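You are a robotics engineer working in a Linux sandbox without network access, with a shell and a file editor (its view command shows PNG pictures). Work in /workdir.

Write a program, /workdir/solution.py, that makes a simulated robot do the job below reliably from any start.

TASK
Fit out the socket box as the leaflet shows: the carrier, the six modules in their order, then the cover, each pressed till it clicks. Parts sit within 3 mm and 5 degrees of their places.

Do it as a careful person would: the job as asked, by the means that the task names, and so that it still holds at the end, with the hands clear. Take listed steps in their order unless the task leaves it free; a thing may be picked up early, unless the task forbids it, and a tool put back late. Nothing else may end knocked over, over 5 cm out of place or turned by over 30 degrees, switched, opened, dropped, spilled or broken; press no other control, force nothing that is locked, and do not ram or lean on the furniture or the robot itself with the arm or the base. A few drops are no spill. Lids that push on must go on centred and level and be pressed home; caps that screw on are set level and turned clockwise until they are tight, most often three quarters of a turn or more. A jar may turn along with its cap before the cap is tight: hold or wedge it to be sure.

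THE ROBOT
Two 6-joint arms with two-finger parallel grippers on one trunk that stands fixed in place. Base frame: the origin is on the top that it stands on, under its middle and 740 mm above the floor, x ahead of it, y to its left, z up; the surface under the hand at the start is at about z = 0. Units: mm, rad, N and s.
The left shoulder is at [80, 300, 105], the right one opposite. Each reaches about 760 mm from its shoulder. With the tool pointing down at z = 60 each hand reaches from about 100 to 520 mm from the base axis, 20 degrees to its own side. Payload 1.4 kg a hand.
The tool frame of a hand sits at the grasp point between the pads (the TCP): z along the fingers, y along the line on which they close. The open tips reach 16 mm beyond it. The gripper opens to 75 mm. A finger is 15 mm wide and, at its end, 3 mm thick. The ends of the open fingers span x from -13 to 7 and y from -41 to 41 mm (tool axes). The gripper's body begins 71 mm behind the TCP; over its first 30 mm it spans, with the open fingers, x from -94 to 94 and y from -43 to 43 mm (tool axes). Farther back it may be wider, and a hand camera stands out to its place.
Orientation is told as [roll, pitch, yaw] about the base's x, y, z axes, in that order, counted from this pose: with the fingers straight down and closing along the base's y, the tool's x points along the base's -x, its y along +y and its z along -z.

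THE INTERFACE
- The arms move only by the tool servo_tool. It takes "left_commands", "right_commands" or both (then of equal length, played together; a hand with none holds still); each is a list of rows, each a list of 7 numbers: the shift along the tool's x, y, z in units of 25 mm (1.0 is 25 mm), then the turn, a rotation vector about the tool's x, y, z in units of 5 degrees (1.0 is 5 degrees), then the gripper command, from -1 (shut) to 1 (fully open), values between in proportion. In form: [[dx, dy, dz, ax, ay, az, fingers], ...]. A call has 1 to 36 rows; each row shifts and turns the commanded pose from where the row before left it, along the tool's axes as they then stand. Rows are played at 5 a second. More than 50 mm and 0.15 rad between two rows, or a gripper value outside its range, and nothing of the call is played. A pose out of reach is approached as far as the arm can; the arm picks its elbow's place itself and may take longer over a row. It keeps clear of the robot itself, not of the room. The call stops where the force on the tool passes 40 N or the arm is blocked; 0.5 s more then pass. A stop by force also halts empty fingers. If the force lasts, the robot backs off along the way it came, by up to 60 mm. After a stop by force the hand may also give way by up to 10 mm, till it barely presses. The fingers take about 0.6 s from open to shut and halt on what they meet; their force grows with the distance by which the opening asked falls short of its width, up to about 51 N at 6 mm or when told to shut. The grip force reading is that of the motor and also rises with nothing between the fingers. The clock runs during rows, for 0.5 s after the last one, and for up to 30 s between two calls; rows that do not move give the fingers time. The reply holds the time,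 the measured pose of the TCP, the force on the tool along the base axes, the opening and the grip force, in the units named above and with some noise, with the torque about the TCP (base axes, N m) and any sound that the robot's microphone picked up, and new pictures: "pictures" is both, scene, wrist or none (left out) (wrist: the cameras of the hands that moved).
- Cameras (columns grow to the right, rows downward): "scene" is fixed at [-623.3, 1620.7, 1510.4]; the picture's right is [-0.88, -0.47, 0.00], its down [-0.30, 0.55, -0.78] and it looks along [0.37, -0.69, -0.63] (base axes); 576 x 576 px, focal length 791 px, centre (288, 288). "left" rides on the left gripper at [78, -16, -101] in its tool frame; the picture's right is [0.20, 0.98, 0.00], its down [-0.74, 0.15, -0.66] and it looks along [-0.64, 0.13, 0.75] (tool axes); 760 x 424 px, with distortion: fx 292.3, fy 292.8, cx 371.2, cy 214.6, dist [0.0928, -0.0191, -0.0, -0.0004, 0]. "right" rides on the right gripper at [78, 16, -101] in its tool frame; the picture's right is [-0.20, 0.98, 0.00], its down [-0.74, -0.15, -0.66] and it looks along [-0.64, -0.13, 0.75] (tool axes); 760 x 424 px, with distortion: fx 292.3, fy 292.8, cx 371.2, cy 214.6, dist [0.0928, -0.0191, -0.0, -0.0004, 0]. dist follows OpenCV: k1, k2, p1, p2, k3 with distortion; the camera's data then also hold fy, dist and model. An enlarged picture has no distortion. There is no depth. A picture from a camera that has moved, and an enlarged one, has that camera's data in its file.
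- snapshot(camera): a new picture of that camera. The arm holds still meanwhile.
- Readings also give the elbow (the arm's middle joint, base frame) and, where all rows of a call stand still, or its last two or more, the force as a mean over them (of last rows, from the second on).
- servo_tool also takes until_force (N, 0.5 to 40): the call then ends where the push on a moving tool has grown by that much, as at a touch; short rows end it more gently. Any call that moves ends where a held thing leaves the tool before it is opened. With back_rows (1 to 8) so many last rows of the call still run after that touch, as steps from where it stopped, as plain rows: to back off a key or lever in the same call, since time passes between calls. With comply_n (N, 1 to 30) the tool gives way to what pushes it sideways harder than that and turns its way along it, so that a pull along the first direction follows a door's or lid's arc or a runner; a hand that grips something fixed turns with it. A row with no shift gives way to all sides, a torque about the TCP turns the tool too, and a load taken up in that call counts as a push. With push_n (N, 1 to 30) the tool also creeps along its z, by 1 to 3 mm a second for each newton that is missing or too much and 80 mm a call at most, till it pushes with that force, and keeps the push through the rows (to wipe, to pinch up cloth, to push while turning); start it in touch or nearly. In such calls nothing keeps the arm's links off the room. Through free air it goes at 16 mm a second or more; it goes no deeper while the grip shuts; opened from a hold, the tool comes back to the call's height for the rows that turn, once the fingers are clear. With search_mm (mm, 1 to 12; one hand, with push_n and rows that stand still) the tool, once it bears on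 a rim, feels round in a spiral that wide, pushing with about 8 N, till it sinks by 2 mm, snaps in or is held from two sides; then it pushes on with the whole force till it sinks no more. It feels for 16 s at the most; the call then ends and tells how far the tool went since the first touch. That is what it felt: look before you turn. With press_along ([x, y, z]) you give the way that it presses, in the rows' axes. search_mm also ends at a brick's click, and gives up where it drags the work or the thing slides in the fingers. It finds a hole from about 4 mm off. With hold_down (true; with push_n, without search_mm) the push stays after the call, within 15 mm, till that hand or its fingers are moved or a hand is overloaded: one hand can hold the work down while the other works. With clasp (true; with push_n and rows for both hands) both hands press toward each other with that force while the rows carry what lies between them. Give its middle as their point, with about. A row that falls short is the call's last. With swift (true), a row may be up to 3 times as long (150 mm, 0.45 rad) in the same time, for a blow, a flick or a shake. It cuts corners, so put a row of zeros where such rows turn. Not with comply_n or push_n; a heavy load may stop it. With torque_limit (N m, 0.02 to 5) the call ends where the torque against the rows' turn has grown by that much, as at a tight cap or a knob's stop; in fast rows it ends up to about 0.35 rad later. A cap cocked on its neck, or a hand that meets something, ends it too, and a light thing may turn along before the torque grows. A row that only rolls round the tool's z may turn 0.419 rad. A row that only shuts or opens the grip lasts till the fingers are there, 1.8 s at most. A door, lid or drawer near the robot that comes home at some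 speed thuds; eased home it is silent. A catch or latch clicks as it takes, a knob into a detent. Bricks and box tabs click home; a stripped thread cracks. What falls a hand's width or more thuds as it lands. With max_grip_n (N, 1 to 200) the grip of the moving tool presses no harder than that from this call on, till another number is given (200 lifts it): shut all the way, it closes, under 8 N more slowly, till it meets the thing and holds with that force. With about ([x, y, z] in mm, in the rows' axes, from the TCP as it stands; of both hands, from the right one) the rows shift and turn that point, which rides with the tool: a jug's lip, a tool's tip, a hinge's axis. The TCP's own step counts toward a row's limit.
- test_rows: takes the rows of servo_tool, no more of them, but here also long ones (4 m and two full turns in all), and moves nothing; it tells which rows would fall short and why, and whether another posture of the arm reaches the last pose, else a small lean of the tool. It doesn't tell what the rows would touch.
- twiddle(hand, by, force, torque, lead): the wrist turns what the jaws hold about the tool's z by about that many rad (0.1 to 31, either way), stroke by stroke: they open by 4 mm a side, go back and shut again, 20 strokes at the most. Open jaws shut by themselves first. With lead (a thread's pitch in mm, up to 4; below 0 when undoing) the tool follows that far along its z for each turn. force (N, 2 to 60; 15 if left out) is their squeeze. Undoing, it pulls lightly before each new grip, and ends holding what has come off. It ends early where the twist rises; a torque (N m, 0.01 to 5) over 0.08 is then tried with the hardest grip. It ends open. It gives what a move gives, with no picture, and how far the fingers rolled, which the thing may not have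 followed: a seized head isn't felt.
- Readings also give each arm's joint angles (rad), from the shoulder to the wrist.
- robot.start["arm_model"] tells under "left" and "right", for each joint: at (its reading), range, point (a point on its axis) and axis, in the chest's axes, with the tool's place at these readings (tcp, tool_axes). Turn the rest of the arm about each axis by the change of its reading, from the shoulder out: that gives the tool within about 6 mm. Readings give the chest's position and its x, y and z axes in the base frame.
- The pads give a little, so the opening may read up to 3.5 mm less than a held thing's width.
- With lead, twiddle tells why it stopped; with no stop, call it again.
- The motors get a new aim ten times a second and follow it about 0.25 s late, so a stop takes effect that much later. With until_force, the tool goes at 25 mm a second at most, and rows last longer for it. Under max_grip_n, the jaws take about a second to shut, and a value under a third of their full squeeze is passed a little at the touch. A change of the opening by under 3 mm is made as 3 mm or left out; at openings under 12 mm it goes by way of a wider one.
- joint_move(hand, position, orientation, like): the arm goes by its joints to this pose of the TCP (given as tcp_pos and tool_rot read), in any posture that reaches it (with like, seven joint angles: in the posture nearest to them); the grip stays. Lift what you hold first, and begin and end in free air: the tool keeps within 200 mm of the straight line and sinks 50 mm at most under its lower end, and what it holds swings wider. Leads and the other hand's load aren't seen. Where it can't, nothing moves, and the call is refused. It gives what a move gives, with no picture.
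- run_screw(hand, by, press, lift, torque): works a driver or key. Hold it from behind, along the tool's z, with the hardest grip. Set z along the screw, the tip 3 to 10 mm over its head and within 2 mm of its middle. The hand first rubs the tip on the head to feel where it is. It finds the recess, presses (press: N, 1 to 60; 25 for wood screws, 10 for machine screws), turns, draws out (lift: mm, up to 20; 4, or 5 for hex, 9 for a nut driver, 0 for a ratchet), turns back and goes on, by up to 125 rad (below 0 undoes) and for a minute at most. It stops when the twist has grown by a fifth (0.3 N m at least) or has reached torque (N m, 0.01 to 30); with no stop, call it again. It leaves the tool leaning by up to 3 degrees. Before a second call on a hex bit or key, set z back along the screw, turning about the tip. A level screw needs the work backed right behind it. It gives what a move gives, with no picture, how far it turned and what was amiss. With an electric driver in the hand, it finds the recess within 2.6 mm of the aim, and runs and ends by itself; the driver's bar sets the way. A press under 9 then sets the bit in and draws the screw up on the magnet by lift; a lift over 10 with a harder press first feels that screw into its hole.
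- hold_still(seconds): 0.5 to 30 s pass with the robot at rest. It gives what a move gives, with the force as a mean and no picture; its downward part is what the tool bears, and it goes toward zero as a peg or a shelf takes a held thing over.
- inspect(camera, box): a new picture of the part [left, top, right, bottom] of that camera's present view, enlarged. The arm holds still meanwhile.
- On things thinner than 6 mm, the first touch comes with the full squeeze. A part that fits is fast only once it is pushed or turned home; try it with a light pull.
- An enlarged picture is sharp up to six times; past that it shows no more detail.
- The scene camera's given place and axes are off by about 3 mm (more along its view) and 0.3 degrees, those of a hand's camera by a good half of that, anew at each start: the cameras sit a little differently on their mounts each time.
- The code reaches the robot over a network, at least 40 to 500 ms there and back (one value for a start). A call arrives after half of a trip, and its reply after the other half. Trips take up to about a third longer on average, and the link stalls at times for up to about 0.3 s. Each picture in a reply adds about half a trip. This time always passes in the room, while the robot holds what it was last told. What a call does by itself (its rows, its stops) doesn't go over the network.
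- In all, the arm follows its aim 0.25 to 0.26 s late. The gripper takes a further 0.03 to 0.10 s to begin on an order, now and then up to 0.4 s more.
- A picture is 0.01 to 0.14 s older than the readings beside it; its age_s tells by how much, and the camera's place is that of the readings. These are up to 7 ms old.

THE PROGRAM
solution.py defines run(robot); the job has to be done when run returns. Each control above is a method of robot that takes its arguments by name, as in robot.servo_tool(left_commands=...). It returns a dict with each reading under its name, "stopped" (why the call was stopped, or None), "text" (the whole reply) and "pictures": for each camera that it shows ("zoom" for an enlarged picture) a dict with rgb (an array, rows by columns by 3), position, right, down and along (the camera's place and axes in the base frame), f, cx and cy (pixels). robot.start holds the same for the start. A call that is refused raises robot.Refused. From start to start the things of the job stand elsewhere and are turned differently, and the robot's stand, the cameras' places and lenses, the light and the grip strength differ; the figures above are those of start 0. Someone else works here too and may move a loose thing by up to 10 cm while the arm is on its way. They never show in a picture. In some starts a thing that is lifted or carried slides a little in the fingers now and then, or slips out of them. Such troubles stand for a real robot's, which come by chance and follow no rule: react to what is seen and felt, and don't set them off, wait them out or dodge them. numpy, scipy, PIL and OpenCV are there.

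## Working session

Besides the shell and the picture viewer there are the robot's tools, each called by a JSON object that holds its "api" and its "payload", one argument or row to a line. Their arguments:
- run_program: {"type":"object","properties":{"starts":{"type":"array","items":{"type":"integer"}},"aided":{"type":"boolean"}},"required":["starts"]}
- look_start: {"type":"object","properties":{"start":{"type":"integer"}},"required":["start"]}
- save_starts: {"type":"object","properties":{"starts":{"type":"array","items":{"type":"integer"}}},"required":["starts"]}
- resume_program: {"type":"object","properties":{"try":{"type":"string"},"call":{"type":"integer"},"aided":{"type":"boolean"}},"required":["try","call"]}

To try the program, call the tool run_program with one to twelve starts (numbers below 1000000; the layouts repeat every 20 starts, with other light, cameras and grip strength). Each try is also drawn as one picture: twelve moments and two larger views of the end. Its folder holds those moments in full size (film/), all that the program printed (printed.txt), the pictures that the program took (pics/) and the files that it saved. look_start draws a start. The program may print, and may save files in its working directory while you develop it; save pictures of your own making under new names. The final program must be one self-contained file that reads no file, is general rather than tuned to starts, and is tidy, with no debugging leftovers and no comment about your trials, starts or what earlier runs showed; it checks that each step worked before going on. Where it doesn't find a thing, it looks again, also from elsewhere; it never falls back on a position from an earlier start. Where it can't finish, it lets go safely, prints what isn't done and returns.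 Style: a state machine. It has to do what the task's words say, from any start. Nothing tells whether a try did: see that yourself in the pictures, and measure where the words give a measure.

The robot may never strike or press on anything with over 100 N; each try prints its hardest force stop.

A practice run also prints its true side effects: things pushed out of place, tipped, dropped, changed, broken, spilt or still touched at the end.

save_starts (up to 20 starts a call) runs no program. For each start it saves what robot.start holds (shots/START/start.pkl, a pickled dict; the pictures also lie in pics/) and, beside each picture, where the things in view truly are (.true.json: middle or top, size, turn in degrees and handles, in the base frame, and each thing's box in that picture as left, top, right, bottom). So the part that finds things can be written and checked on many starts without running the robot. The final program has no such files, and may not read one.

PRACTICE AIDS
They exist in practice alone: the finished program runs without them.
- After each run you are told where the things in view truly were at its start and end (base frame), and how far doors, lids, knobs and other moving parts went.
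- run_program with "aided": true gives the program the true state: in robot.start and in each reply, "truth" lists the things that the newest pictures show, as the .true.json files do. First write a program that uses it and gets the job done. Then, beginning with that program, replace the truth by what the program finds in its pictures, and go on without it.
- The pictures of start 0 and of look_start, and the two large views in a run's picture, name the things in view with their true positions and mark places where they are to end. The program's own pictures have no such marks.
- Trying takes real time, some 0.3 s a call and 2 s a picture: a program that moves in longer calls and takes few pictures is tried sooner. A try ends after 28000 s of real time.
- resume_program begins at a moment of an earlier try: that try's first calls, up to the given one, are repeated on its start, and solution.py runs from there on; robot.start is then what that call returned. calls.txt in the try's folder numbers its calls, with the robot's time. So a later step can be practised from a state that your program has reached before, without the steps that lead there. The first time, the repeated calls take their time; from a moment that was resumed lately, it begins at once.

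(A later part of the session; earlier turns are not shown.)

```bash
cd /workdir && cat src/p0*.py src/p1*.py src/p2*.py
```

```text
"""Fits out the socket box: the carrier, the six modules in the leaflet's order, the cover.

Things are found by fitting edge models to the pictures. The box serves as the target on
which both arms are calibrated. A planner picks grasps, and where needed stands a part up
or passes it to the other arm by way of the table. Each part is steered over its place by
the hand camera and pressed till it clicks. Units are mm and rad; poses are 4 x 4 matrices.
"""
from itertools import islice, product

import cv2
import numpy as np
from scipy.spatial import ConvexHull
from scipy.spatial.transform import Rotation

# ---------------------------------------------------------------- geometry

EX, EY, EZ = np.eye(3)
DEG = np.pi / 180
DOWN = np.diag([-1.0, 1.0, -1.0])
CORNERS = np.array(list(product((-1.0, 1.0), repeat=3)))
HALF_TURN = np.diag([-1.0, -1.0, 1.0, 1.0])


def turn(vector):
    return cv2.Rodrigues(np.asarray(vector, float))[0]


def turn_of(matrix):
    return Rotation.from_matrix(matrix[..., :3, :3]).as_rotvec()


def turns(axis, angles):
    """A stack of rotation matrices about the axis with that index."""
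    i, j = (axis + 1) % 3, (axis + 2) % 3
    out = np.zeros(np.shape(angles) + (3, 3))
    out[..., axis, axis] = 1
    out[..., i, i] = out[..., j, j] = np.cos(angles)
    out[..., j, i] = np.sin(angles)
    out[..., i, j] = -out[..., j, i]
    return out


def pose(rotation=np.eye(3), position=(0, 0, 0)):
    lead = np.broadcast_shapes(np.shape(rotation)[:-2], np.shape(position)[:-1])
    out = np.zeros(lead + (4, 4))
    out[..., :3, :3], out[..., :3, 3], out[..., 3, 3] = rotation, position, 1
    return out


def shift(x=0.0, y=0.0, z=0.0):
    return pose(position=(x, y, z))


def flat_pose(x, y, z, yaw):
    return pose(turns(2, yaw), (x, y, z))


def inverse(T):
    back = np.swapaxes(T[..., :3, :3], -1, -2)
    return pose(back, -(back @ T[..., :3, 3:])[..., 0])


def carry(T, points):
    """The points moved by a pose, or by each of a stack of poses."""
    offset = T[..., :3, 3] if np.ndim(points) == 1 else T[..., None, :3, 3]
    return points @ np.swapaxes(T[..., :3, :3], -1, -2) + offset


def nudged(T, step, centre=np.zeros(3)):
    """T shifted and turned by a step in its own axes, about a point of its own."""
    rotation = turn(step[3:])
    return T @ pose(rotation, step[:3] + centre - rotation @ centre)


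def step_between(A, B, centre=np.zeros(3)):
    """The step that nudges A to B."""
    D = inverse(A) @ B
    return np.concatenate([carry(D, centre) - centre, turn_of(D)], -1)


def length(vectors):
    return np.linalg.norm(vectors, axis=-1)


def unit(vectors):
    return vectors / np.maximum(length(vectors), 1e-9)[..., None]


def yaw_of(T):
    return np.arctan2(T[1, 0], T[0, 0])


def tilt_of(T):
    return np.arccos(np.clip(T[2, 2], -1, 1))


# ---------------------------------------------------------------- shapes of the things

class Shape:
    """Edges to fit, blocks that hide them or can be hit, and spots of a known paint."""

    def __init__(self):
        self.lines, self.blocks, self.spots = [], [], []

    def line(self, a, b):
        self.lines.append((np.array(a, float), np.array(b, float)))

    def loop(self, points):
        for a, b in zip(points, np.roll(points, 1, axis=0)):
            self.line(a, b)

    def rect(self, a, b, z, x=0.0, y=0.0):
        self.loop([(x + i * a, y + j * b, z) for i, j in ((1, 1), (-1, 1), (-1, -1), (1, -1))])

    def circle(self, radius, z, x=0.0, y=0.0, sides=24):
        angles = np.arange(sides) * 2 * np.pi / sides
        radius /= np.cos(np.pi / sides)
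        self.loop([(x + radius * np.cos(t), y + radius * np.sin(t), z) for t in angles])

    def posts(self, a, b, low, high, inset=0.0):
        for i, j in product((1, -1), repeat=2):
            self.line((i * (a - inset), j * (b - inset), low), (i * a, j * b, high))

    def block(self, a, b, low, high, x=0.0, y=0.0):
        self.blocks.append((x, y, (low + high) / 2, a, b, (high - low) / 2))

    def ring(self, a, b, inner_a, inner_b, low, high):
        for side in (1, -1):
            self.block(a, (b - inner_b) / 2, low, high, y=side * (b + inner_b) / 2)
            self.block((a - inner_a) / 2, b, low, high, x=side * (a + inner_a) / 2)

    def paint(self, colour, xs, ys, zs):
        self.spots += [(colour, point) for point in product(xs, ys, zs)]

    def add(self, other, offset):
        self.lines += [(a + offset, b + offset) for a, b in other.lines]
        self.blocks += [(*(block[:3] + offset), *block[3:]) for block in other.solid]

    def finish(self, spacing):
        counts = [max(1, int(length(b - a) / spacing)) for a, b in self.lines]
        self.points = np.array([a + (b - a) * (k + 0.5) / n
                                for (a, b), n in zip(self.lines, counts) for k in range(n)])
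        self.tangents = np.repeat([unit(b - a) for a, b in self.lines], counts, axis=0)
        self.solid = np.array(self.blocks)
        low = (self.solid[:, :3] - self.solid[:, 3:]).min(0)
        high = (self.solid[:, :3] + self.solid[:, 3:]).max(0)
        self.centre, self.half = (low + high) / 2, (high - low) / 2
        self.radius = length(self.half)
        self.corners = self.centre + CORNERS * self.half
        self.spot_paints = np.array([PAINTS.index(c) for c, _ in self.spots], int)
        self.spot_points = np.array([p for _, p in self.spots], float).reshape(-1, 3)
        return self

    def hulls(self, placed):
        return [carry(placed, block[:3] + CORNERS * block[3:]) for block in self.solid]

    def hides(self, points, eye):
        """Which of the points lie behind a block, seen from the eye."""
        rays = unit(eye - points)
        rays = np.where(np.abs(rays) < 1e-9, 1e-9, rays)[:, None]
        middle = (self.solid[:, :3] - points[:, None]) / rays
        reach = (self.solid[:, 3:] - 0.02) / np.abs(rays)
        enter, leave = (middle - reach).max(2), (middle + reach).min(2)
        return (leave > np.maximum(enter, 0) + 0.25).any(1)


PAINTS = ['dark', 'white', 'red', 'yellow', 'green', 'blue', 'orange']
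RIM, PLATE_TOP, CARRIER_TOP, COVER_TOP, BOARD_TOP = 58.0, 21.5, 14.0, 19.0, 9.0
CAP_FOOT, CAP_TOP, CAP_HALF, BOWL_FLOOR = 24.8, 38.0, 22.5, 26.0
SHEET = pose(turns(0, 60 * DEG), (0, -96, 2))


def box_shape():
    s = Shape()
    s.block(139.4, 59.4, 3, PLATE_TOP)
    s.rect(139.4, 59.4, PLATE_TOP)
    s.rect(139.4, 59.4, 3)
    s.posts(139.4, 59.4, 3, PLATE_TOP)
    s.ring(105, 30, 95.5, 25, PLATE_TOP, RIM)
    s.rect(105, 30, RIM)
    s.rect(95.5, 25, RIM)
    s.rect(105, 30, PLATE_TOP)
    s.posts(105, 30, PLATE_TOP, RIM)
    for y in (2.4, 4.7, -2.4, -4.7):
        s.line((-95.5, y, RIM - 15.75), (95.5, y, RIM - 15.75))
    s.rect(35.4, 8.15, PLATE_TOP, y=-44.75)
    s.paint('orange', (-110, -116, -122), (-3, 3), (44,))
    return s.finish(4)


def carrier_shape():
    s, flange = Shape(), 5.7
    s.ring(98.5, 25.9, 92.1, 21.5, flange, CARRIER_TOP)
    s.ring(94, 23, 92.1, 21.5, 0, flange)
    for rect in ((98.5, 25.9, CARRIER_TOP), (98.5, 25.9, flange), (92.1, 21.5, CARRIER_TOP), (92.1, 21.5, 0), (94, 23, 0)):
        s.rect(*rect)
    s.posts(98.5, 25.9, flange, CARRIER_TOP)
    for x in np.arange(-2, 3) * 23.5:
        s.block(1.05, 21.5, flange, CARRIER_TOP, x=x)
        for side, z in product((1.05, -1.05), (flange, CARRIER_TOP)):
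            s.line((x + side, -21.5, z), (x + side, 21.5, z))
        s.paint('dark', (x,), (-12, 0, 12), (CARRIER_TOP,))
    s.paint('dark', np.linspace(-90, 90, 10), (-23.7, 23.7), (CARRIER_TOP,))
    s.paint('dark', (-95, 95), (-12, 0, 12), (CARRIER_TOP,))
    return s.finish(3)


def cover_shape():
    s = Shape()
    s.ring(105, 30, 93.6, 23.4, 11, COVER_TOP)
    s.ring(105, 30, 100, 27, 0, 11)
    for rect in ((105, 30, COVER_TOP), (105, 30, 0), (93.6, 23.4, COVER_TOP), (93.6, 23.4, 11), (100, 27, 0)):
        s.rect(*rect)
    s.posts(105, 30, 0, COVER_TOP)
    s.paint('white', np.linspace(-95, 95, 10), (-26.5, 26.5), (COVER_TOP,))
    s.paint('white', (-99, 99), (-14, 0, 14), (COVER_TOP,))
    return s.finish(3)


def module_shape(colour, half, **k):
    """A coloured cap on a dark body with a bevelled foot, and what its kind has on top."""
    g = k.get
    s, bevel, inset, brim, foot = Shape(), g('bevel', 2.3), g('inset', 1.5), g('brim', 37.6), g('foot', CAP_FOOT)
    a, b, body_a, body_b = half - g('cx', 0.2), CAP_HALF - 0.25, half - g('bx', 1.75), g('by', 20.5)
    s.block(a, b, foot, brim)
    s.rect(a, b, foot)
    s.rect(a, b, brim)
    s.posts(a, b, foot, brim)
    s.block(body_a, body_b, bevel, foot)
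    s.rect(body_a, body_b, bevel)
    s.posts(body_a, body_b, bevel, foot)
    s.block(body_a - inset, body_b - inset, 0, bevel)
    s.rect(body_a - inset, body_b - inset, 0)
    s.posts(body_a, body_b, 0, bevel, inset)
    if half == CAP_HALF:
        s.circle(g('r', 18.7), g('z', CAP_TOP))
    elif colour == 'dark':
        s.block(g('a', 8.9), g('b', 18.9), brim, g('z', 39.7))
        s.rect(g('a', 8.9), g('b', 18.9), g('z', 39.7))
        for _ in range(2):
            s.rect(g('a2', 4.2), g('b2', 1.65), g('z2', 40.1))
    elif colour == 'yellow':
        for y in (g('y', 9), -g('y', 9)):
            s.rect(g('a', 6.5), g('b', 2.7), g('z', CAP_TOP), y=y)
    elif colour == 'green':
        s.block(g('a', 7.5), g('b', 12.9), brim, g('z', 39.3))
        s.rect(g('a', 7.5), g('b', 12.9), g('z', 39.3))
    else:
        s.block(5.5, 5.5, brim, 44)
        s.circle(g('r', 8), g('z', 42.5), sides=12)
        s.circle(g('r2', 6.5), g('z2', 44), sides=12)
    across, along = np.array([-0.5, 0.5]) * a, (-14, 0, 14)
    s.paint(colour, (-a, a), along, (30, 34))
    s.paint(colour, across, (-b, b), (32,))
    s.paint(colour, (-0.8 * a, 0.8 * a), (-18, 18), (40 if colour == 'dark' else CAP_TOP,))
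    s.paint('dark', (-body_a, body_a), along, (7, 15))
    s.paint('dark', across, (-body_b, body_b), (11,))
    s.paint('dark', across, (-10, 10), (0,))
    return s.finish(2.5)


def board_shape(a, b):
    s = Shape()
    s.block(a, b, 0, BOARD_TOP)
    s.rect(a, b, BOARD_TOP)
    s.rect(a, b, 0)
    return s.finish(6)


def leaflet_shape():
    """The sheet's outline, its panels and the drawing from above, on the leaning stand."""
    s = Shape()
    s.block(210, 96, -2, -1)
    sheet = Shape()
    sheet.rect(210, 152.5, 0, y=152.5)
    sheet.rect(45.5, 19.7, 0, 151.5, 63)
    for u in (-100.3, 0, 100.3):
        sheet.line((u, 7, 0), (u, 272, 0))
    for t in (140, 272):
        sheet.line((-200, t, 0), (200, t, 0))
    s.lines = [(carry(SHEET, a), carry(SHEET, b)) for a, b in sheet.lines]
    return s.finish(6)


class Part:
    """A part to fit: its shape, its seat in the box, and where it was last seen."""

    def __init__(self, name, shape, paint, seat, mouth, entry):
        """The part enters its place at the mouth's height over the seat, and clears all at the entry's."""
        self.name, self.shape, self.paint = name, shape, paint
        self.seat, self.mouth, self.entry = seat, mouth, entry
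        self.frame = shape.half[0] > 50
        self.socket = not self.frame and shape.half[0] > 20
        self.pose = None
        self.fitted = False

    @property
    def middle(self):
        return carry(self.pose, self.shape.centre)

    def twin_near(self, placed, other):
        """Of the poses in which the part's outline is the same, the one nearest to the other."""
        twins = placed @ pose(turns(2, np.arange(0, 360, 90 if self.socket else 180) * DEG))
        return twins[length(turn_of(inverse(other) @ twins)).argmin()]

    def attitudes(self, leaning):
        """The ways a module can lie on a flat top, or also lean on something, in every direction."""
        rests = [(np.eye(3), np.pi / 2 if self.socket else np.pi), (turns(0, np.pi), np.pi)]
        for axis in (1,) if self.socket else (1, 0):
            tilts = (85,) if not leaning else (20, 45, 65, 85, 105) if axis else (20, 85)
            rests += [(turns(axis, tilt * DEG), 2 * np.pi) for tilt in tilts]
        return [turns(2, yaw) @ rest for rest, span in rests for yaw in np.arange(0, span - 0.01, 11.25 * DEG)]

    def block(self, placed):
        """The block that the part takes up at a pose."""
        return placed @ shift(*self.shape.centre), self.shape.half

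    def balls(self):
        """Balls (x, y, z, radius) that roughly fill the part."""
        centre, half = self.shape.centre, self.shape.half
        radius = min(half.min(), 13)
        steps = [np.linspace(radius - h, h - radius, int(np.ceil(h / radius - 0.2))) for h in half]
        return np.array([(*(centre + offset), radius + 1) for offset in product(*steps)])


def parts_in_order():
    """The parts as the leaflet orders them; the box's x runs from the gland to the far end."""
    modules = [('white socket', 'white', -70), ('black rocker', 'dark', -35.25), ('yellow charger', 'yellow', -11.75),
               ('green pilot light', 'green', 11.75), ('blue dimmer', 'blue', 35.25), ('red socket', 'red', 70)]
    return [Part('carrier', carrier_shape(), 'dark', shift(z=RIM - 6), 6, 30),
            *(Part(name, module_shape(paint, 22.5 if 'socket' in name else 11.25), paint, shift(x, 0, 41.5), 24.5, 46)
              for name, paint, x in modules),
            Part('cover', cover_shape(), 'white', shift(z=RIM), 9, 36)]


# ---------------------------------------------------------------- pictures and edge fitting

def sample(image, pixels, border=cv2.BORDER_REPLICATE):
    """The image read between its pixels, at an array of (column, row) pairs."""
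    grid = np.asarray(pixels, np.float32)
    values = cv2.remap(image, grid.reshape(len(grid), -1, 2), None, cv2.INTER_LINEAR, borderMode=border)
    return values.reshape(grid.shape[:-1] + image.shape[2:])


def edge_field(image, blocked):
    """Edge strength (0 to 1) times the cosine and sine of twice the edge's angle."""
    log = np.log(image + 20)
    gx, gy = cv2.Sobel(log, -1, 1, 0) / 8, cv2.Sobel(log, -1, 0, 1) / 8
    xx, yy, xy = (gx * gx).sum(2), (gy * gy).sum(2), (gx * gy).sum(2)
    field = np.dstack([yy - xx, -2 * xy]) / (xx + yy + 0.05 ** 2)[..., None]
    field[cv2.dilate(blocked, np.ones((3, 3), np.uint8)) > 0] = 0
    return field


def doubled(tangents):
    angle = 2 * np.arctan2(tangents[:, 1], tangents[:, 0])
    return np.c_[np.cos(angle), np.sin(angle)].astype(np.float32)


class View:
    """A picture, its lens, the camera's pose, the pixels that are blocked and the shapes that may screen others."""

    def __init__(self, rgb, focal, centre, radial, camera):
        self.image = cv2.GaussianBlur(rgb.astype(np.float32), (0, 0), 0.7)
        self.focal, self.centre, self.radial = np.array(focal), np.array(centre), radial
        self.camera = camera
        self.size = np.array(rgb.shape[1::-1])
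        self.blocked = np.zeros(rgb.shape[:2], np.uint8)
        self.wood = np.median(self.image[::8, ::8].reshape(-1, 3), axis=0)
        self.arm = self.joints = self.behind_fingers = None
        self.screens = []

    @classmethod
    def of(cls, picture):
        u, _, vt = np.linalg.svd(np.c_[picture['right'], picture['down'], picture['along']])
        return cls(picture['rgb'], (picture['f'], picture.get('fy', picture['f'])),
                   (picture['cx'] - 0.5, picture['cy'] - 0.5), picture.get('dist', (0, 0))[:2],
                   pose(u @ vt, picture['position']))

    def project(self, points):
        """Pixels of points given in the camera's axes."""
        flat = points[..., :2] / np.maximum(points[..., 2:], 1)
        r2 = np.minimum((flat * flat).sum(-1, keepdims=True), 3)
        return self.centre + self.focal * flat * (1 + self.radial[0] * r2 + self.radial[1] * r2 * r2)

    def pixels(self, points):
        return self.project(carry(inverse(self.camera), points))

    def rays(self, pixels):
        flat = bent = (pixels - self.centre) / self.focal
        for _ in range(6 if self.radial[0] else 0):
            r2 = (flat * flat).sum(-1, keepdims=True)
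            flat = bent / (1 + self.radial[0] * r2 + self.radial[1] * r2 * r2)
        return np.concatenate([flat, np.ones_like(flat[..., :1])], -1)

    def shows(self, pixels):
        inside = ((pixels > 3) & (pixels < self.size - 4)).all(-1)
        column, row = pixels[inside].round().astype(int).T
        inside[inside] = self.blocked[row, column] == 0
        return inside

    def screened(self, placed, points):
        """Which points of a thing at that pose lie behind one of the screens."""
        hidden = np.zeros(len(points), bool)
        for shape, at in self.screens:
            hidden |= shape.hides(carry(inverse(at) @ placed, points), carry(inverse(at), self.camera[:3, 3]))
        return hidden

    def grain(self, point):
        """About how many mm a pixel covers at that point."""
        return max(carry(inverse(self.camera), point)[2], 30) / self.focal[0]

    def block(self, hulls, margin):
        """Blocks what lies behind convex things, each given by its corners."""
        for corners in hulls:
            local = carry(inverse(self.camera), corners)
            spread = np.linspace(local[:, None], local, 5).reshape(-1, 3)
            grown = (spread[:, None] + CORNERS * margin).reshape(-1, 3)
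            grown = grown[grown[:, 2] > 0.5 * length(grown[:, :2])]
            if len(grown):
                cv2.fillConvexPoly(self.blocked, cv2.convexHull(self.project(grown).astype(np.int32)), 1)

    def balance(self, tint):
        """Takes the wood to be of this tint, and as light as most of the picture."""
        free = self.image[::6, ::6][self.blocked[::6, ::6] == 0]
        if len(free):
            self.wood = tint / tint.mean() * np.percentile(free.mean(1), 60)

    def share_shown(self, shape, placed):
        points = carry(inverse(self.camera) @ placed, shape.points[::3])
        return (self.shows(self.project(points)) & (points[:, 2] > 20)).mean()

    def patch(self, point, radius, grain):
        """The surroundings of a point, as a camera aimed at it would see them."""
        offset = carry(inverse(self.camera), point)
        aim = turn(unit(np.cross(EZ, offset)) * np.arccos(unit(offset)[2]))
        half, focal = int(radius / grain), length(offset) / grain
        steps = np.arange(-half, half + 1) / focal
        rays = np.dstack([*np.meshgrid(steps, steps), np.ones((2 * half + 1,) * 2)]) @ aim.T
        source = self.project(rays * 1000)
        shrink = grain / self.grain(point)
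        image = cv2.GaussianBlur(self.image, (0, 0), 0.4 * shrink) if shrink > 1.5 else self.image
        out = View(sample(image, source), (focal, focal), (half, half), (0, 0), self.camera @ pose(aim))
        out.blocked, out.wood = (~self.shows(source)).astype(np.uint8), self.wood
        return out


class Fit:
    """A shape's pose as seen in a view, with how well and how much of it was seen."""

    def __init__(self, view, shape, placed, prior, reaches, spots=True):
        self.view, self.shape = view, shape
        weight = np.diag(np.asarray(prior, float) ** -2) if np.ndim(prior) == 1 else prior
        grain = view.grain(carry(placed, shape.centre))
        self.pose = placed
        for reach in reaches:
            reach = max(reach / grain, 0.9)
            self.match(reach)
            for _ in range(3):
                misses, jacobian = self.misses()
                trust = 0.3 * self.strength / (misses ** 2 + (0.5 * reach) ** 2)
                self.information = jacobian.T @ (jacobian * trust[:, None])
                pull = jacobian.T @ (trust * misses) + weight @ step_between(placed, self.pose, shape.centre)
                self.pose = nudged(self.pose, -np.linalg.solve(self.information + weight, pull), shape.centre)
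        support = self.strength * np.exp(-0.5 * (self.misses()[0] / reach) ** 2)
        self.edges = float(support.sum() / (len(support) + 3))
        self.paint = self.paint_match() if spots and shape.spots else 1.0
        self.merit = self.edges * (0.3 + 0.7 * self.paint)
        self.score = self.merit * ramp(self.seen, -0.1, 0.6)

    def match(self, reach):
        """Finds the picture's edge next to each visible point of the shape's edges."""
        view, shape = self.view, self.shape
        local = inverse(view.camera) @ self.pose
        open_to_eye = ~shape.hides(shape.points, inverse(local)[:3, 3])
        points = carry(local, shape.points)
        seen = open_to_eye & (points[:, 2] > 20) & view.shows(view.project(points)) & ~view.screened(self.pose, shape.points)
        self.seen = seen.sum() / max(open_to_eye.sum(), 1)
        self.points, self.index, points = shape.points[seen], np.nonzero(seen)[0], points[seen]
        self.strength, self.planes = np.zeros(0), np.zeros((0, 3))
        if not seen.any():
            return
        pixels = view.project(points)
        tangents = view.project(points + shape.tangents[seen] @ local[:3, :3].T) - pixels
        normals = unit(tangents) @ [[0, 1], [-1, 0]]
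        offsets = np.arange(-int(2.5 * reach + 2), int(2.5 * reach + 2) + 1)
        grid = (pixels[:, None, None] + offsets[:, None, None] * normals[:, None, None]
                + np.linspace(-1, 1, 5)[:, None] * tangents[:, None, None])
        profile = sample(view.image, grid).mean(2)
        slope, offsets = length(profile[:, 2:] - profile[:, :-2]) / 2, offsets[1:-1]
        contrast = slope / (profile[:, 1:-1].mean(2) + 20)
        strength = contrast / (contrast + 0.04) * (contrast > 0.008)
        peak = np.pad((slope[:, 1:-1] >= slope[:, 2:]) & (slope[:, 1:-1] > slope[:, :-2]), ((0, 0), (1, 1)))
        merit = peak * strength * np.exp(-0.5 * (offsets / reach) ** 2)
        rows, best = np.arange(len(pixels)), np.clip(merit.argmax(1), 1, len(offsets) - 2)
        before, at, after = (slope[rows, best + k] for k in (-1, 0, 1))
        fine = np.clip(0.5 * (before - after) / np.minimum(before - 2 * at + after, -1e-6), -0.5, 0.5)
        found = pixels + (offsets[best] + fine)[:, None] * normals
        planes = unit(np.cross(view.rays(found), view.rays(found + unit(tangents))))
        per_pixel = np.abs((planes * (view.rays(found + normals) - view.rays(found))).sum(1)) * points[:, 2]
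        self.planes = planes / np.maximum(per_pixel, 1e-3)[:, None]
        self.strength = np.where(merit[rows, best] > 0, strength[rows, best], 0)

    def misses(self):
        """Distances in pixels from the matched edges, and how a nudge changes them."""
        local = inverse(self.view.camera) @ self.pose
        normals = self.planes @ local[:3, :3]
        return ((carry(local, self.points) * self.planes).sum(1),
                np.c_[normals, np.cross(self.points - self.shape.centre, normals)])

    def weight(self):
        """How firmly the fit pins the pose down, given that the camera's own pose is a little off."""
        local = inverse(self.view.camera) @ self.pose
        back, lever = local[:3, :3].T, carry(local, self.shape.centre)
        spread = np.block([[back, -back @ np.cross(np.eye(3), lever)], [np.zeros((3, 3)), back]])
        shake = np.repeat([0.7, 0.003] if self.view.arm else [4.0, 0.006], 3)
        own = np.linalg.inv(0.1 * self.information + np.diag([1e-4] * 3 + [4] * 3))
        return np.linalg.inv(own + spread * shake ** 2 @ spread.T)

    def paint_match(self):
        """How well the visible spots show their paints; the worst paint counts the most."""
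        shape = self.shape
        pixels = self.view.pixels(carry(self.pose, shape.spot_points))
        eye = carry(inverse(self.pose), self.view.camera[:3, 3])
        seen = self.view.shows(pixels) & ~shape.hides(shape.spot_points, eye) & ~self.view.screened(self.pose, shape.spot_points)
        if not seen.any():
            return 0.7
        paints = shape.spot_paints[seen]
        shown = paint_shares(sample(self.view.image, pixels[seen]), self.view.wood)[np.arange(len(paints)), paints]
        return float(0.5 * shown.mean() + 0.5 * min(shown[paints == p].mean() for p in set(paints)))


def ramp(value, low, high):
    return np.clip((value - low) / (high - low), 0, 1)


def paint_shares(rgb, wood):
    """How much each colour looks like each of the paints, judged against the table's wood."""
    log = np.log((rgb + 8) / (wood + 8)).astype(np.float32)
    a, b, light = log[..., 0] - log[..., 1], log[..., 1] - log[..., 2], log.mean(-1)
    red = ramp(a - np.maximum(b, 0), 0.15, 0.3) * ramp(b, 0.18, 0.08)
    yellow = ramp(b - 0.8 * a, 0.11, 0.2) * ramp(a + 0.1 * light, -0.2, -0.1)
    green = ramp(a + 0.1 * light, -0.12, -0.22) * ramp(b - 0.5 * a, 0.02, 0.11)
    blue = ramp(b, -0.2, -0.27) * ramp(a, 0.1, 0)
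    orange = ramp(a - 0.3 * b, 0.12, 0.25) * ramp(b, -0.07, 0.02)
    plain, grey = 1 - np.maximum.reduce([red, yellow, green, blue]), ramp(b, -0.06, -0.11)
    dark = plain * np.maximum(ramp(light, -0.5, -0.9), grey * ramp(light, 0.25, 0))
    white = plain * ramp(light, -0.8, -0.3) * (0.4 + 0.6 * grey * ramp(light, -0.3, 0.15))
    return np.stack([dark, white, red, yellow, green, blue, orange], -1)


def slide(view, shape, guesses, radius, grain, keep):
    """Slides each guess over the picture; gives the best few, each where it fits best."""
    middle = carry(guesses[0], shape.centre)
    depth = length(middle - view.camera[:3, 3])
    extent = shape.radius * min(1.8, depth / max(depth - 0.7 * shape.radius, 1))
    patch = view.patch(middle, extent + radius, grain)
    maps = np.dstack([edge_field(patch.image, patch.blocked),
                      paint_shares(patch.image, patch.wood) * (patch.blocked == 0)[..., None]])
    span = int(radius / grain)
    maps = np.pad(cv2.GaussianBlur(maps, (0, 0), 1.3).transpose(2, 0, 1), ((0, 0), (span, span), (span, span)))
    windows = np.lib.stride_tricks.sliding_window_view(maps, (2 * span + 1,) * 2, (1, 2))[..., ::2, ::2]
    thin = slice(None, None, max(1, len(shape.points) // 160))
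    points, tangents = shape.points[thin], shape.tangents[thin]

    def shown(model_points, local):
        pixels = patch.project(carry(local, model_points))
        open_to_eye = ~shape.hides(model_points, inverse(local)[:3, 3])
        seen = open_to_eye & ((pixels > 0) & (pixels < patch.size - 1)).all(1)
        return seen, pixels[seen], max(open_to_eye.sum(), 1)

    found = []
    for guess in guesses:
        local = inverse(patch.camera) @ guess
        seen, pixels, count = shown(points, local)
        angles = doubled(patch.project(carry(local, points[seen] + tangents[seen])) - pixels)
        column, row = pixels.round().astype(int).T
        score = np.einsum('nc,cnij->ij', angles, windows[:2, row, column]) / count
        seen, pixels, count = shown(shape.spot_points, local)
        column, row = pixels.round().astype(int).T
        score += 0.4 * windows[2 + shape.spot_paints[seen], row, column].sum(0) / max(count, 20)
        down, right = (np.array(np.unravel_index(score.argmax(), score.shape)) * 2 - span) / patch.focal
        found.append((score.max(), patch.camera @ pose(turn((-down, right, 0))) @ local))
    found.sort(key=lambda entry: -entry[0])
    return [placed for _, placed in found[:keep]]
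```

```bash
cd /workdir && cat src/p3*.py src/p4*.py
```

```text
# ---------------------------------------------------------------- the arms' geometry

# Joint angles here count from the pose with the upper arm upright and the rest pointing
# ahead, about z, y, y, y, z and x, and are alike for both arms.
SHOULDER, UPPER_ARM = np.array([20.0, 0, 105]), np.array([0, 0, 264.0])
FOREARM, WRIST = np.array([245.0, 0, 60]), np.array([74.0, 0, 0])
FLANGE = pose([[0, 0, 1], [0, 1, 0], [-1, 0, 0]], (166.3, 0, -44))
JOINT_LOW = np.array([-2.58, -1.536, -1.25, -1.536, -1.4, -2.059])
JOINT_HIGH = np.array([2.58, 2.059, 1.484, 1.536, 1.4, 2.059])
FULL_OPEN, TIP = 75.0, 16.0

# How far off an arm may be: its joints' zeros, their sag, the camera's mount, the arm's foot.
ARM_SPREADS = np.r_[0.015, 0.015, 0.015, 0.05, 0.05, 0.05, [0.005] * 3, [1.5] * 3, [0.003] * 3, [20] * 3, 0.01, 0.01, 0.001]

# Balls (x, z, radius) that fill a finger, and balls (x, y, z, radius) round the rest of the hand.
FINGER_BALLS = np.array([(5.5, 14.5, 1.5), (-3.5, 14.5, 1.5), (4, 4, 3), (-6, 4, 3), (-14, 4, 3),
                         (3, -8, 5), (-12, -8, 5), (-25, -8, 5), (0, -24, 10), (-18, -24, 10),
                         (-35, -24, 10), (-2, -45, 14), (-28, -45, 14), (-54, -45, 14), (-84, -60, 13)])
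HAND_BALLS = np.array([(-82, 30, -74, 17), (-82, -30, -74, 17), (0, 30, -72, 17), (0, -30, -72, 17),
                       (-80, 0, -92, 21), (-44, 0, -95, 36), (-44, 0, -130, 36), (-44, 0, -166, 48),
                       (20, 10, -115, 14), (50, 13, -115, 14), (84, 17, -108, 21)], float)


def finger_hulls(width):
    """The corners of the two fingers, in tool axes."""
    outline = [(7, 16, 3), (-5, 16, 3), (8, -12, 8), (-34, -12, 8), (9, -45, 21), (9, -76, 21), (-94, -58, 21)]
    return [np.array([(x, side * (width / 2 + depth), z) for x, z, thick in outline for depth in (0, thick)])
            for side in (1, -1)]


def body_hull():
    return (-42, 0, -86) + CORNERS * (52, 44, 15)


def to_segment(points, a, b):
    """Distances of points (n, k, 3) from the segments a to b (n, 3)."""
    way, offsets = (b - a)[:, None], points - a[:, None]
    share = np.clip((offsets * way).sum(-1) / (way * way).sum(-1), 0, 1)
    return length(offsets - share[..., None] * way)


class Obstacles:
    """Blocks, each a pose and its half sizes, and a floor below which all is solid."""

    def __init__(self, blocks, floor):
        self.blocks, self.floor = blocks, floor

    def gaps(self, points):
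        """How far each point of each set lies from the floor or a block near it."""
        points = points.astype(np.float32)
        gaps, low, high = points[..., 2] - self.floor, points.min(1) - 90, points.max(1) + 90
        for placed, half in self.blocks:
            reach = np.abs(placed[:3, :3]) @ half
            near = ((placed[:3, 3] + reach > low) & (placed[:3, 3] - reach < high)).all(1)
            out = np.abs(carry(inverse(placed).astype(np.float32), points[near])) - np.float32(half)
            x, y, z = out[..., 0], out[..., 1], out[..., 2]
            outside = np.sqrt(np.maximum(x, 0) ** 2 + np.maximum(y, 0) ** 2 + np.maximum(z, 0) ** 2)
            gaps[near] = np.minimum(gaps[near], outside + np.minimum(np.maximum(np.maximum(x, y), z), 0))
        return gaps


class Chain:
    """One arm's kinematics. The joints as read differ from the true ones by the calibration."""

    def __init__(self, side):
        self.side = side
        self.sign = 1 if side == 'left' else -1
        self.base = np.array([60.0, 300.0 * self.sign, 0.0])
        self.calibration = np.zeros(len(ARM_SPREADS))

    def frames(self, q):
        """The shoulder, elbow, wrist pitch and wrist points, the last link's axes and the tool."""
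        heading = turns(2, q[..., 0])
        upper, fore, last = (heading @ turns(1, q[..., 1:k].sum(-1)) for k in (2, 3, 4))
        shoulder = self.base + heading @ SHOULDER
        elbow = shoulder + upper @ UPPER_ARM
        pitch = elbow + fore @ FOREARM
        wrist = pitch + last @ WRIST
        tool = pose(last @ turns(2, q[..., 4]) @ turns(0, q[..., 5]), wrist) @ FLANGE
        return shoulder, elbow, pitch, wrist, last, tool

    def forward(self, q):
        return self.frames(q)[-1]

    def backward(self, tool):
        """The joints for a tool pose; not a number where it is out of reach."""
        flange = tool @ inverse(FLANGE)
        wrist = flange[..., :3, 3] - self.base
        heading = np.arctan2(wrist[..., 1], wrist[..., 0])
        M = turns(2, -heading) @ flange[..., :3, :3]
        pitch = np.arctan2(-M[..., 2, 0], M[..., 0, 0])
        pitch = np.where(pitch < -np.pi / 2, pitch + 2 * np.pi, pitch)
        out = length(wrist[..., :2]) - SHOULDER[0] - WRIST[0] * np.cos(pitch)
        up = wrist[..., 2] - SHOULDER[2] + WRIST[0] * np.sin(pitch)
        a, b, c = UPPER_ARM[2], length(FOREARM), np.hypot(out, up)
        cosine = (a * a + c * c - b * b) / (2 * a * c)
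        upper = np.arctan2(out, up) - np.arccos(np.where(np.abs(cosine) < 1, cosine, np.nan))
        fore = np.arctan2(out - a * np.sin(upper), up - a * np.cos(upper)) - np.arctan2(FOREARM[0], FOREARM[2])
        fore = np.where(fore < -np.pi, fore + 2 * np.pi, fore)
        return np.stack([heading, upper, fore - upper, pitch - fore, np.arcsin(np.clip(M[..., 1, 0], -1, 1)),
                         np.arctan2(-M[..., 1, 2], M[..., 1, 1])], -1)

    def offsets(self, q, calibration):
        """True less read joint angles: a fixed part, and a sag that grows with the overhang."""
        shoulder, elbow, pitch, _, _, tool = self.frames(q)
        ahead = turns(2, q[..., 0])[..., 0]
        hand = carry(tool, np.array([-40.0, 0, -110]))
        levers = [((mass - joint) * ahead).sum(-1) / 250
                  for mass, joint in (((hand + pitch + elbow) / 3, shoulder), ((hand + pitch) / 2, elbow), (hand, pitch))]
        zero = np.zeros(q.shape[:-1])
        return calibration[:6] + np.stack([zero, *(c * v for c, v in zip(calibration[6:9], levers)), zero, zero], -1)

    def tool_at(self, q, calibration=None):
        """Where the tool truly is when the joints read q."""
        calibration = self.calibration if calibration is None else calibration
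        footing = nudged(np.eye(4), calibration[15:], self.base)
        return footing @ self.forward(q + self.offsets(q, calibration))

    def joints_for(self, tool):
        """What the joints read when the tool truly is at that pose."""
        footing = nudged(np.eye(4), self.calibration[15:], self.base)
        q = self.backward(inverse(footing) @ tool)
        return q - self.offsets(q - self.offsets(q, self.calibration), self.calibration)

    @staticmethod
    def slack(q):
        """The least angle left to a joint's limit."""
        return np.nan_to_num(np.minimum(q - JOINT_LOW, JOINT_HIGH - q).min(-1), nan=-1)

    def hand_balls(self, width, load=None):
        x, z, radius = FINGER_BALLS.T
        balls = [np.c_[x, side * (width / 2 + np.minimum(radius, 12)), z, radius] for side in (1, -1)]
        balls.append(HAND_BALLS * (1, -self.sign, 1, 1))
        return np.vstack(balls if load is None else balls + [load])

    def clearance(self, q, obstacles, width, load=None, wary=0.0):
        """The least gap of the arm, the hand and its load to the room and the arm itself.

        The warier, the less a gap counts that lies far from the fingertips.
        """
        shoulder, elbow, pitch, wrist, last, _ = self.frames(q + self.offsets(q, self.calibration))
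        hand = self.hand_balls(width, load)
        points = carry(self.tool_at(q), hand[:, :3])
        links = np.stack([wrist + 40 * last[..., 2], pitch, 0.67 * pitch + 0.33 * elbow,
                          0.33 * pitch + 0.67 * elbow, elbow, (elbow + shoulder) / 2], 1)
        gaps = obstacles.gaps(np.concatenate([points, links], 1)) - np.r_[hand[:, 3], 48, 48, 40, 40, 55, 50]
        bulky = np.nonzero((hand[:, 3] > 12) | (np.arange(len(hand)) >= 2 * len(FINGER_BALLS)))[0]
        for a, b, radius in ((shoulder, elbow, 36), (self.base + 0 * shoulder, shoulder, 50)):
            gaps[:, bulky] = np.minimum(gaps[:, bulky], to_segment(points[:, bulky], a, b) - hand[bulky, 3] - radius)
        camera = 2 * len(FINGER_BALLS) + len(HAND_BALLS) - 1
        gaps[:, camera] = np.minimum(gaps[:, camera], to_segment(points[:, None, camera], elbow, pitch)[:, 0] - 45)
        remote = np.r_[np.minimum(np.hypot(hand[:, 0], hand[:, 2] - TIP) / 150, 1), np.ones(6)]
        return (gaps / (1 + wary * remote)).min(1)

    def jacobian(self, q, point):
        """How a point of the tool shifts, and how the tool turns, with each joint (base axes)."""
        tools = self.tool_at(np.vstack([q, q + 1e-4 * np.eye(6)]))
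        spins = turn_of(tools[1:, :3, :3] @ tools[0, :3, :3].T)
        return np.c_[carry(tools[1:], point) - carry(tools[0], point), spins].T / 1e-4

    def between(self, a, b, stride):
        """Joint angles from a to b, so spaced that no part of the hand moves farther than the stride."""
        sweep = carry(self.forward(np.linspace(a, b, 5)), np.array([(0, 0, 30), (100, 0, -100), (-100, 0, -70)]))
        steps = length(np.diff(sweep, axis=0)).max() * 4 / stride
        return np.linspace(a, b, int(steps) + 2)

    def route(self, start, goal, obstacles, width, load, rng):
        """Joint angles to pass on a clear way from start to goal, or None."""
        ends = self.clearance(np.array([start, goal]), obstacles, width, load)
        tips = self.forward(np.array([start, goal]))[:, :3, 3]

        def shortfall(a, b, wanted):
            path = self.between(a, b, 14)
            away = length(self.forward(path)[:, None, :3, 3] - tips)
            needed = np.minimum(wanted, (ends - 2 + 0.12 * away).min(1))
            return (needed - self.clearance(path, obstacles, width, load)).max()

        def raised(q, amount):
            lift = rng.uniform(0, 1, 3) * amount
            via = q + (0, -lift[0], lift[0] * rng.uniform(-0.5, 1.2) - 0.6 * lift[1], 0.6 * lift[1], 0, 0)
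            return np.clip(via + rng.normal(size=6) * 0.25 * lift[2], JOINT_LOW + 0.08, JOINT_HIGH - 0.08)

        for wanted, tries in ((25, 40), (15, 60), (7, 150)):
            if shortfall(start, goal, wanted) <= 0:
                return [goal]
            heads, tails = [start], [goal]
            for k in range(tries):
                amount, share = 0.25 + 1.0 * k / tries, rng.uniform(0, 0.6)
                head, tail = raised(start + share * (goal - start), amount), raised(goal + share * (start - goal), amount)
                if shortfall(start, head, wanted) <= 0:
                    heads.append(head)
                    for via in tails[:1] + tails[:0:-1][:4]:
                        if shortfall(head, via, wanted) <= 0:
                            return [head, via, goal]
                if shortfall(tail, goal, wanted) <= 0:
                    tails.append(tail)
                    for via in heads[:1] + heads[:0:-1][:4]:
                        if shortfall(via, tail, wanted) <= 0:
                            return [via, tail, goal]
        return None


# ---------------------------------------------------------------- finding things

def prior_along(frame, placed, sigmas):
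    """A fit's prior, given as spreads along and about the axes of a frame."""
    axes = np.kron(np.eye(2), frame[:3, :3].T @ placed[:3, :3])
    return axes.T @ np.diag(np.asarray(sigmas, float) ** -2) @ axes


def about_middle(shape, middle, rotations):
    return [pose(rotation, middle - rotation @ shape.centre) for rotation in rotations]


def seek(view, shape, guesses, radius, sigmas, keep=3, frame=np.eye(4)):
    """Fits of the shape within the radius of the guesses, the best first."""
    grain = 1.0 if shape.radius < 60 else 1.3 if shape.radius < 200 else 2.5
    reaches = [3 * grain, 2 * grain, 1.2 * grain, 0.7 * grain, 0.4 * grain]
    fits = [Fit(view, shape, start, prior_along(frame, start, sigmas), reaches)
            for start in slide(view, shape, guesses, radius, grain, keep)]
    return sorted(fits, key=lambda fit: -fit.score)


def seek_near(view, shape, placed, radius, swing, sigmas):
    """Seeks a shape whose turn about the upright is known to within the swing."""
    step = 2.5 / shape.radius
    angles = np.arange(-int(swing / step), int(swing / step) + 1) * step
    guesses = about_middle(shape, carry(placed, shape.centre), turns(2, angles) @ placed[:3, :3])
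    return seek(view, shape, guesses, radius, sigmas, 3 if swing else 1)[0]


def track(view, shape, placed, radius, swing, sigmas, frame=np.eye(4)):
    """Fits a shape that is likely still where it was, or else has been pushed a little."""
    def fit_from(start):
        return Fit(view, shape, start, prior_along(frame, start, sigmas), (3, 2, 1.3, 0.8, 0.5))

    steady = fit_from(placed)
    if not radius:
        return steady
    found = seek_near(view, shape, placed, radius, swing, (radius, radius, 5, 0.05, 0.05, 0.1)).pose
    spin = turn_of(found[:3, :3] @ placed[:3, :3].T)[2]
    eye, old, new = view.camera[:3, 3], carry(placed, shape.centre), carry(found, shape.centre)
    level = eye + (new - eye) * (old - eye)[2] / min((new - eye)[2], -1)
    pushed = fit_from(about_middle(shape, level, [turns(2, spin) @ placed[:3, :3]])[0])
    return pushed if pushed.edges > steady.edges + 0.05 else steady


def seek_module(view, part, middle, radius, leaning=True):
    """Seeks a module that may lie in any way."""
    guesses = about_middle(part.shape, middle, part.attitudes(leaning))
    return seek(view, part.shape, guesses, radius, (25, 25, 10, 0.25, 0.25, 0.3), 10 if leaning else 6)


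def fused(fits):
    """The pose on which several fits of one thing agree best."""
    first, centre, weights = fits[0].pose, fits[0].shape.centre, [fit.weight() for fit in fits]
    pull = sum(weight @ step_between(first, fit.pose, centre) for weight, fit in zip(weights, fits))
    return nudged(first, np.linalg.solve(sum(weights), pull), centre)


def pins_across(views, placed):
    """Whether a socket's two pin holes lie along its y, where they should lie along its x."""
    darkness = np.zeros(2)
    for view, (k, axis) in product(views, enumerate((EX, EY))):
        eye = carry(inverse(placed), view.camera[:3, 3])
        for hole in (BOWL_FLOOR * EZ + side * 9.5 * axis for side in (1, -1)):
            mouth = hole + (eye - hole) * (CAP_TOP - BOWL_FLOOR) / (eye[2] - BOWL_FLOOR)
            ring = turns(2, np.arange(8) * np.pi / 4) @ EX
            pixels = view.pixels(carry(placed, np.vstack([hole + ring, hole + 4.5 * ring])))
            if eye[2] > 60 and length(mouth[:2]) < 18 and view.shows(pixels).all():
                light = np.log(sample(view.image, pixels).max(1) + 10)
                darkness[k] += np.median(light[8:]) - np.median(light[:8])
    return darkness[1] > darkness[0] + 0.1


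def best_views(views, shape, placed, count):
    """The views that show the most of a shape, and from nearest."""
    middle = carry(placed, shape.centre)
    merits = [view.share_shown(shape, placed) ** 2 * unit(view.camera[:3, 3] - middle)[2] / (view.grain(middle) + 0.3)
              for view in views]
    return [views[k] for k in np.argsort(merits)[::-1][:count] if merits[k] > 0.02]


class TopMap:
    """Edges and paints of several views, laid together on the level plane at one height."""

    CELL, CORNER, CELLS = 2.5, np.array([-20.0, -760.0]), (280, 620)

    def __init__(self, views, height):
        self.height = height
        xs, ys = (self.CORNER[k] + self.CELL * np.arange(self.CELLS[k]) for k in (0, 1))
        self.points = points = np.dstack([*np.meshgrid(xs, ys), np.full(self.CELLS[::-1], height)]).astype(np.float32)
        self.in_reach = (np.hypot(points[..., 0] - 60, np.abs(points[..., 1]) - 300) < 540) & (points[..., 0] > 105)
        total = np.zeros(self.CELLS[::-1] + (2 + len(PAINTS),), np.float32)
        weights = np.full(self.CELLS[::-1], 0.004, np.float32)
        for view in views:
            local = carry(inverse(view.camera).astype(np.float32), points)
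            pixels, steep = view.project(local), (view.camera[2, 3] - height) / length(local)
            seen = view.shows(pixels) & (local[..., 2] > 20) & (steep > 0.33)
            if seen.any():
                left, top, wide, high = cv2.boundingRect(seen.astype(np.uint8))
                window = np.s_[top:top + high, left:left + wide]
                fine = cv2.GaussianBlur(view.image, (0, 0), 0.3 * self.CELL / view.grain(points[seen].mean(0)))
                image = sample(fine, pixels[window])
                weight = (seen * (steep / (np.abs(local[..., 2]) / view.focal[0] + 0.3)) ** 3)[window]
                layers = np.dstack([edge_field(image, (~seen[window]).astype(np.uint8)), paint_shares(image, view.wood)])
                total[window] += layers * weight[..., None]
                weights[window] += weight
        self.layers = total / weights[..., None]

    def peaks(self, score, count, apart):
        """Indices and places of the highest peaks."""
        score, out = score.copy(), []
        for _ in range(count):
            row, column = np.unravel_index(score.argmax(), score.shape)
            out.append(((row, column), self.CORNER + self.CELL * np.array([column, row])))
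            cv2.circle(score, (int(column), int(row)), int(apart / self.CELL), -9, -1)
        return out

    def blobs(self, paint, count):
        """The middles of the strongest blobs of a paint."""
        layer = np.ascontiguousarray(self.layers[..., 2 + PAINTS.index(paint)])
        score = (cv2.GaussianBlur(layer, (0, 0), 3.5) - cv2.GaussianBlur(layer, (0, 0), 12)) * self.in_reach
        return [np.r_[place, self.height] for index, place in self.peaks(score, count, 30) if score[index] > 0.02]

    def within(self, point, radius):
        return length(self.points[..., :2] - point[:2]) < radius

    def places(self, shape, level, yaws, count, zone=1):
        """Likely poses of a level shape whose edges at that level lie in this map's plane."""
        chosen = (np.abs(shape.points[:, 2] - level) < 6) & (np.abs(shape.tangents[:, 2]) < 0.95)
        spots = shape.spot_points[np.abs(shape.spot_points[:, 2] - level) < 6]
        channels = [0, 1] + ([2 + shape.spot_paints[0]] if len(spots) else [])
        half = int(shape.radius / self.CELL) + 2
        layers = cv2.GaussianBlur(np.ascontiguousarray(self.layers[..., channels]), (0, 0), 1.0)
        layers = np.pad(layers, ((half, half), (half, half), (0, 0)))
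        scores = []
        for rotation in turns(2, yaws):
            template = np.zeros((2 * half + 1, 2 * half + 1, len(channels)), np.float32)
            column, row, _ = (shape.points[chosen] @ rotation.T / self.CELL + half).round().astype(int).T
            np.add.at(template[..., :2], (row, column), doubled(shape.tangents[chosen] @ rotation.T) / len(row))
            if len(spots):
                column, row, _ = (spots @ rotation.T / self.CELL + half).round().astype(int).T
                template[row, column, 2] = 0.3 / len(row)
            scores.append(cv2.matchTemplate(layers, template, cv2.TM_CCORR))
        best = np.argmax(scores, axis=0)
        return [flat_pose(*place, self.height - level, yaws[best[index]])
                for index, place in self.peaks(np.max(scores, axis=0) * zone, count, 20)]


def best_of(fits):
    return max((fit for fit in fits if fit is not None), key=lambda fit: fit.score, default=None)


def find_level(views, top_map, shape, level, yaws, sigmas, count=3):
    """The best fit of a flat-lying shape anywhere in the map."""
    return best_of(seek_near(view, shape, placed, 12, 2.5 * DEG, sigmas)
                   for placed in top_map.places(shape, level, yaws, count) for view in best_views(views, shape, placed, 2))


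def find_box(view, shape):
    """The best fit of the box in one view, either way round."""
    return best_of(seek_near(view, shape, placed @ flat_pose(0, 0, 0, end), 25, 4 * DEG, (30, 30, 12, 0.05, 0.05, 0.1))
                   for placed in TopMap([view], RIM).places(shape, RIM, np.arange(0, 180, 3) * DEG, 2) for end in (0, np.pi))


def right_way_round(views, shape, placed):
    """The box's pose or that with its ends swapped: the orange gland and the label tell which."""
    ends, votes = [placed, placed @ HALF_TURN], 0
    for view in best_views(views, shape, placed, 6):
        near = seek_near(view, shape, placed, 60, 6 * DEG, (30, 30, 15, 0.06, 0.06, 0.1)).pose
        fits = [Fit(view, shape, near @ inverse(placed) @ end, (2, 2, 2, 0.02, 0.02, 0.02), (1.5, 1)) for end in ends]
        if best_of(fits).edges > 0.45:
            votes += fits[0].paint - fits[1].paint + 5 * (fits[0].edges - fits[1].edges)
    return ends[int(votes < 0)]


def find_leaflet(views, shape):
    """The leaflet's pose: its foot gives the line it stands on, its panels where along that line."""
    top_map = TopMap(views, 2)
    foot = find_level(views, top_map, shape, 2, np.arange(-140, -40, 2) * DEG, (20, 20, 5, 0.02, 0.02, 0.05))
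    if foot is None or foot.edges < 0.4:
        return None
    found = flat_pose(*foot.pose[:2, 3], 0, yaw_of(foot.pose))
    fits = []
    for panels in range(-2, 3):
        placed = found @ shift(100.3 * panels)
        own = [seek_near(view, shape, placed, 25, 0, (20, 20, 5, 0.02, 0.02, 0.03))
               for view in best_views(views, shape, found, 5)]
        fits.append((sum(fit.seen * (fit.edges - 0.3) for fit in own), placed))
    return max(fits, key=lambda entry: entry[0])[1]


def candidates(views, part, height, taken):
    """Poses at which the views may show a loose part at about that height, the likeliest first, away from the places taken."""
    shape, top_map, found, taken = part.shape, TopMap(views, height), [], list(taken)
    if part.frame:
        for placed in top_map.places(shape, 2 * shape.half[2], np.arange(0, 180, 3) * DEG, 3, top_map.in_reach):
            fit = best_of(seek_near(view, shape, placed, 12, 2.5 * DEG, (20, 20, 7, 0.08, 0.06, 0.1))
                          for view in best_views(views, shape, placed, 2))
            found += [(fit.score, fit.pose)] if fit else []
    else:
        for middle in top_map.blobs(part.paint, 4) + (top_map.blobs('dark', 4) if part.paint == 'white' else []):
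            chosen = best_views(views, shape, pose(position=middle - shape.centre), 3)
            for fit in seek_module(chosen[0], part, middle, 28, False)[:2] if chosen else []:
                others = [seek_near(view, shape, fit.pose, 20, 0, (20, 20, 7, 0.05, 0.05, 0.05)).score for view in chosen[1:]]
                found.append(((fit.score + max(others, default=0.3)) / 2, fit.pose))
            if found and max(merit for merit, _ in found) > 0.62:
                break
    for _, placed in sorted(found, key=lambda entry: -entry[0]):
        middle = carry(placed, shape.centre)
        if all(length(middle - place) > 22 for place in taken):
            taken.append(middle)
            yield placed


def recognise(views, part, guess):
    """A loose part's pose in enlarged views of its place, and how well it fits them (0 to 1)."""
    shape, best = part.shape, (0, guess)
    for view in views:
        starts = ([seek_near(view, shape, guess, 20, 4 * DEG, (20, 20, 10, 0.2, 0.1, 0.1))] if part.frame else
                  seek_module(view, part, carry(guess, shape.centre), 25)[:4])
        for start in starts:
            fits = [seek_near(other, shape, start.pose, 8, 0, (6, 6, 6, 0.1, 0.1, 0.1)) for other in views]
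            placed = fused(fits)
            merit = np.mean([Fit(other, shape, placed, (1.5, 1.5, 1.5, 0.01, 0.01, 0.01), (2, 1.3, 0.8, 0.6)).score for other in views])
            if merit > best[0]:
                best = merit, placed
    merit, placed = best
    return merit, placed @ flat_pose(0, 0, 0, np.pi / 2 if part.socket and pins_across(views, placed) else 0)


class Calibration:
    """Works out the box's pose and the arms' errors from all sightings of the box."""

    def __init__(self, arms, box):
        self.arms, self.sightings = arms, []
        self.place = np.r_[box[:2, 3], 0, yaw_of(box)]

    @property
    def box(self):
        return flat_pose(*self.place)

    def add(self, fit):
        view, whiten = fit.view, np.linalg.cholesky(fit.weight()).T
        self.sightings.append((view.arm, view.joints, view.camera, inverse(view.camera) @ fit.pose, fit.shape.centre, whiten))

    def misses(self, values):
        """The sightings' misses, and how far the start poses lie from where they were read."""
        box, out = flat_pose(*values[:4]), []
        for arm, calibration in zip([*self.arms, None], [*np.split(values[4:], 2), None]):
            own = [sighting[1:] for sighting in self.sightings if sighting[0] is arm]
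            if own:
                joints, cameras, seen, centres, whiten = (np.array(column) for column in zip(*own))
                if arm:
                    cameras = nudged(arm.tool_at(joints, calibration), calibration[9:15]) @ arm.given_mount
                out.append((whiten @ step_between(cameras @ seen, box, centres[0])[..., None])[..., 0])
            if arm:
                out.append(step_between(arm.forward(arm.home), arm.tool_at(arm.home, calibration)) * np.repeat([0.4, 0], 3))
        return np.vstack(out)

    def solve(self):
        values = np.concatenate([self.place] + [arm.calibration for arm in self.arms])
        weights = np.r_[0, 0, 0.1, 0, ARM_SPREADS ** -2, ARM_SPREADS ** -2]
        for tolerance in (30, 10, 5, 4):
            misses = self.misses(values)
            trust = np.repeat(1 / (1 + (length(misses) / tolerance) ** 2), 6)
            jacobian = np.array([(self.misses(values + step) - misses).ravel() for step in np.eye(len(values)) * 1e-5]).T / 1e-5
            values = values - np.linalg.solve(jacobian.T @ (jacobian * trust[:, None]) + np.diag(weights + 1e-6),
                                              jacobian.T @ (trust * misses.ravel()) + weights * values)
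        self.place = values[:4]
        for arm, calibration in zip(self.arms, np.split(values[4:], 2)):
            arm.calibration = calibration
```

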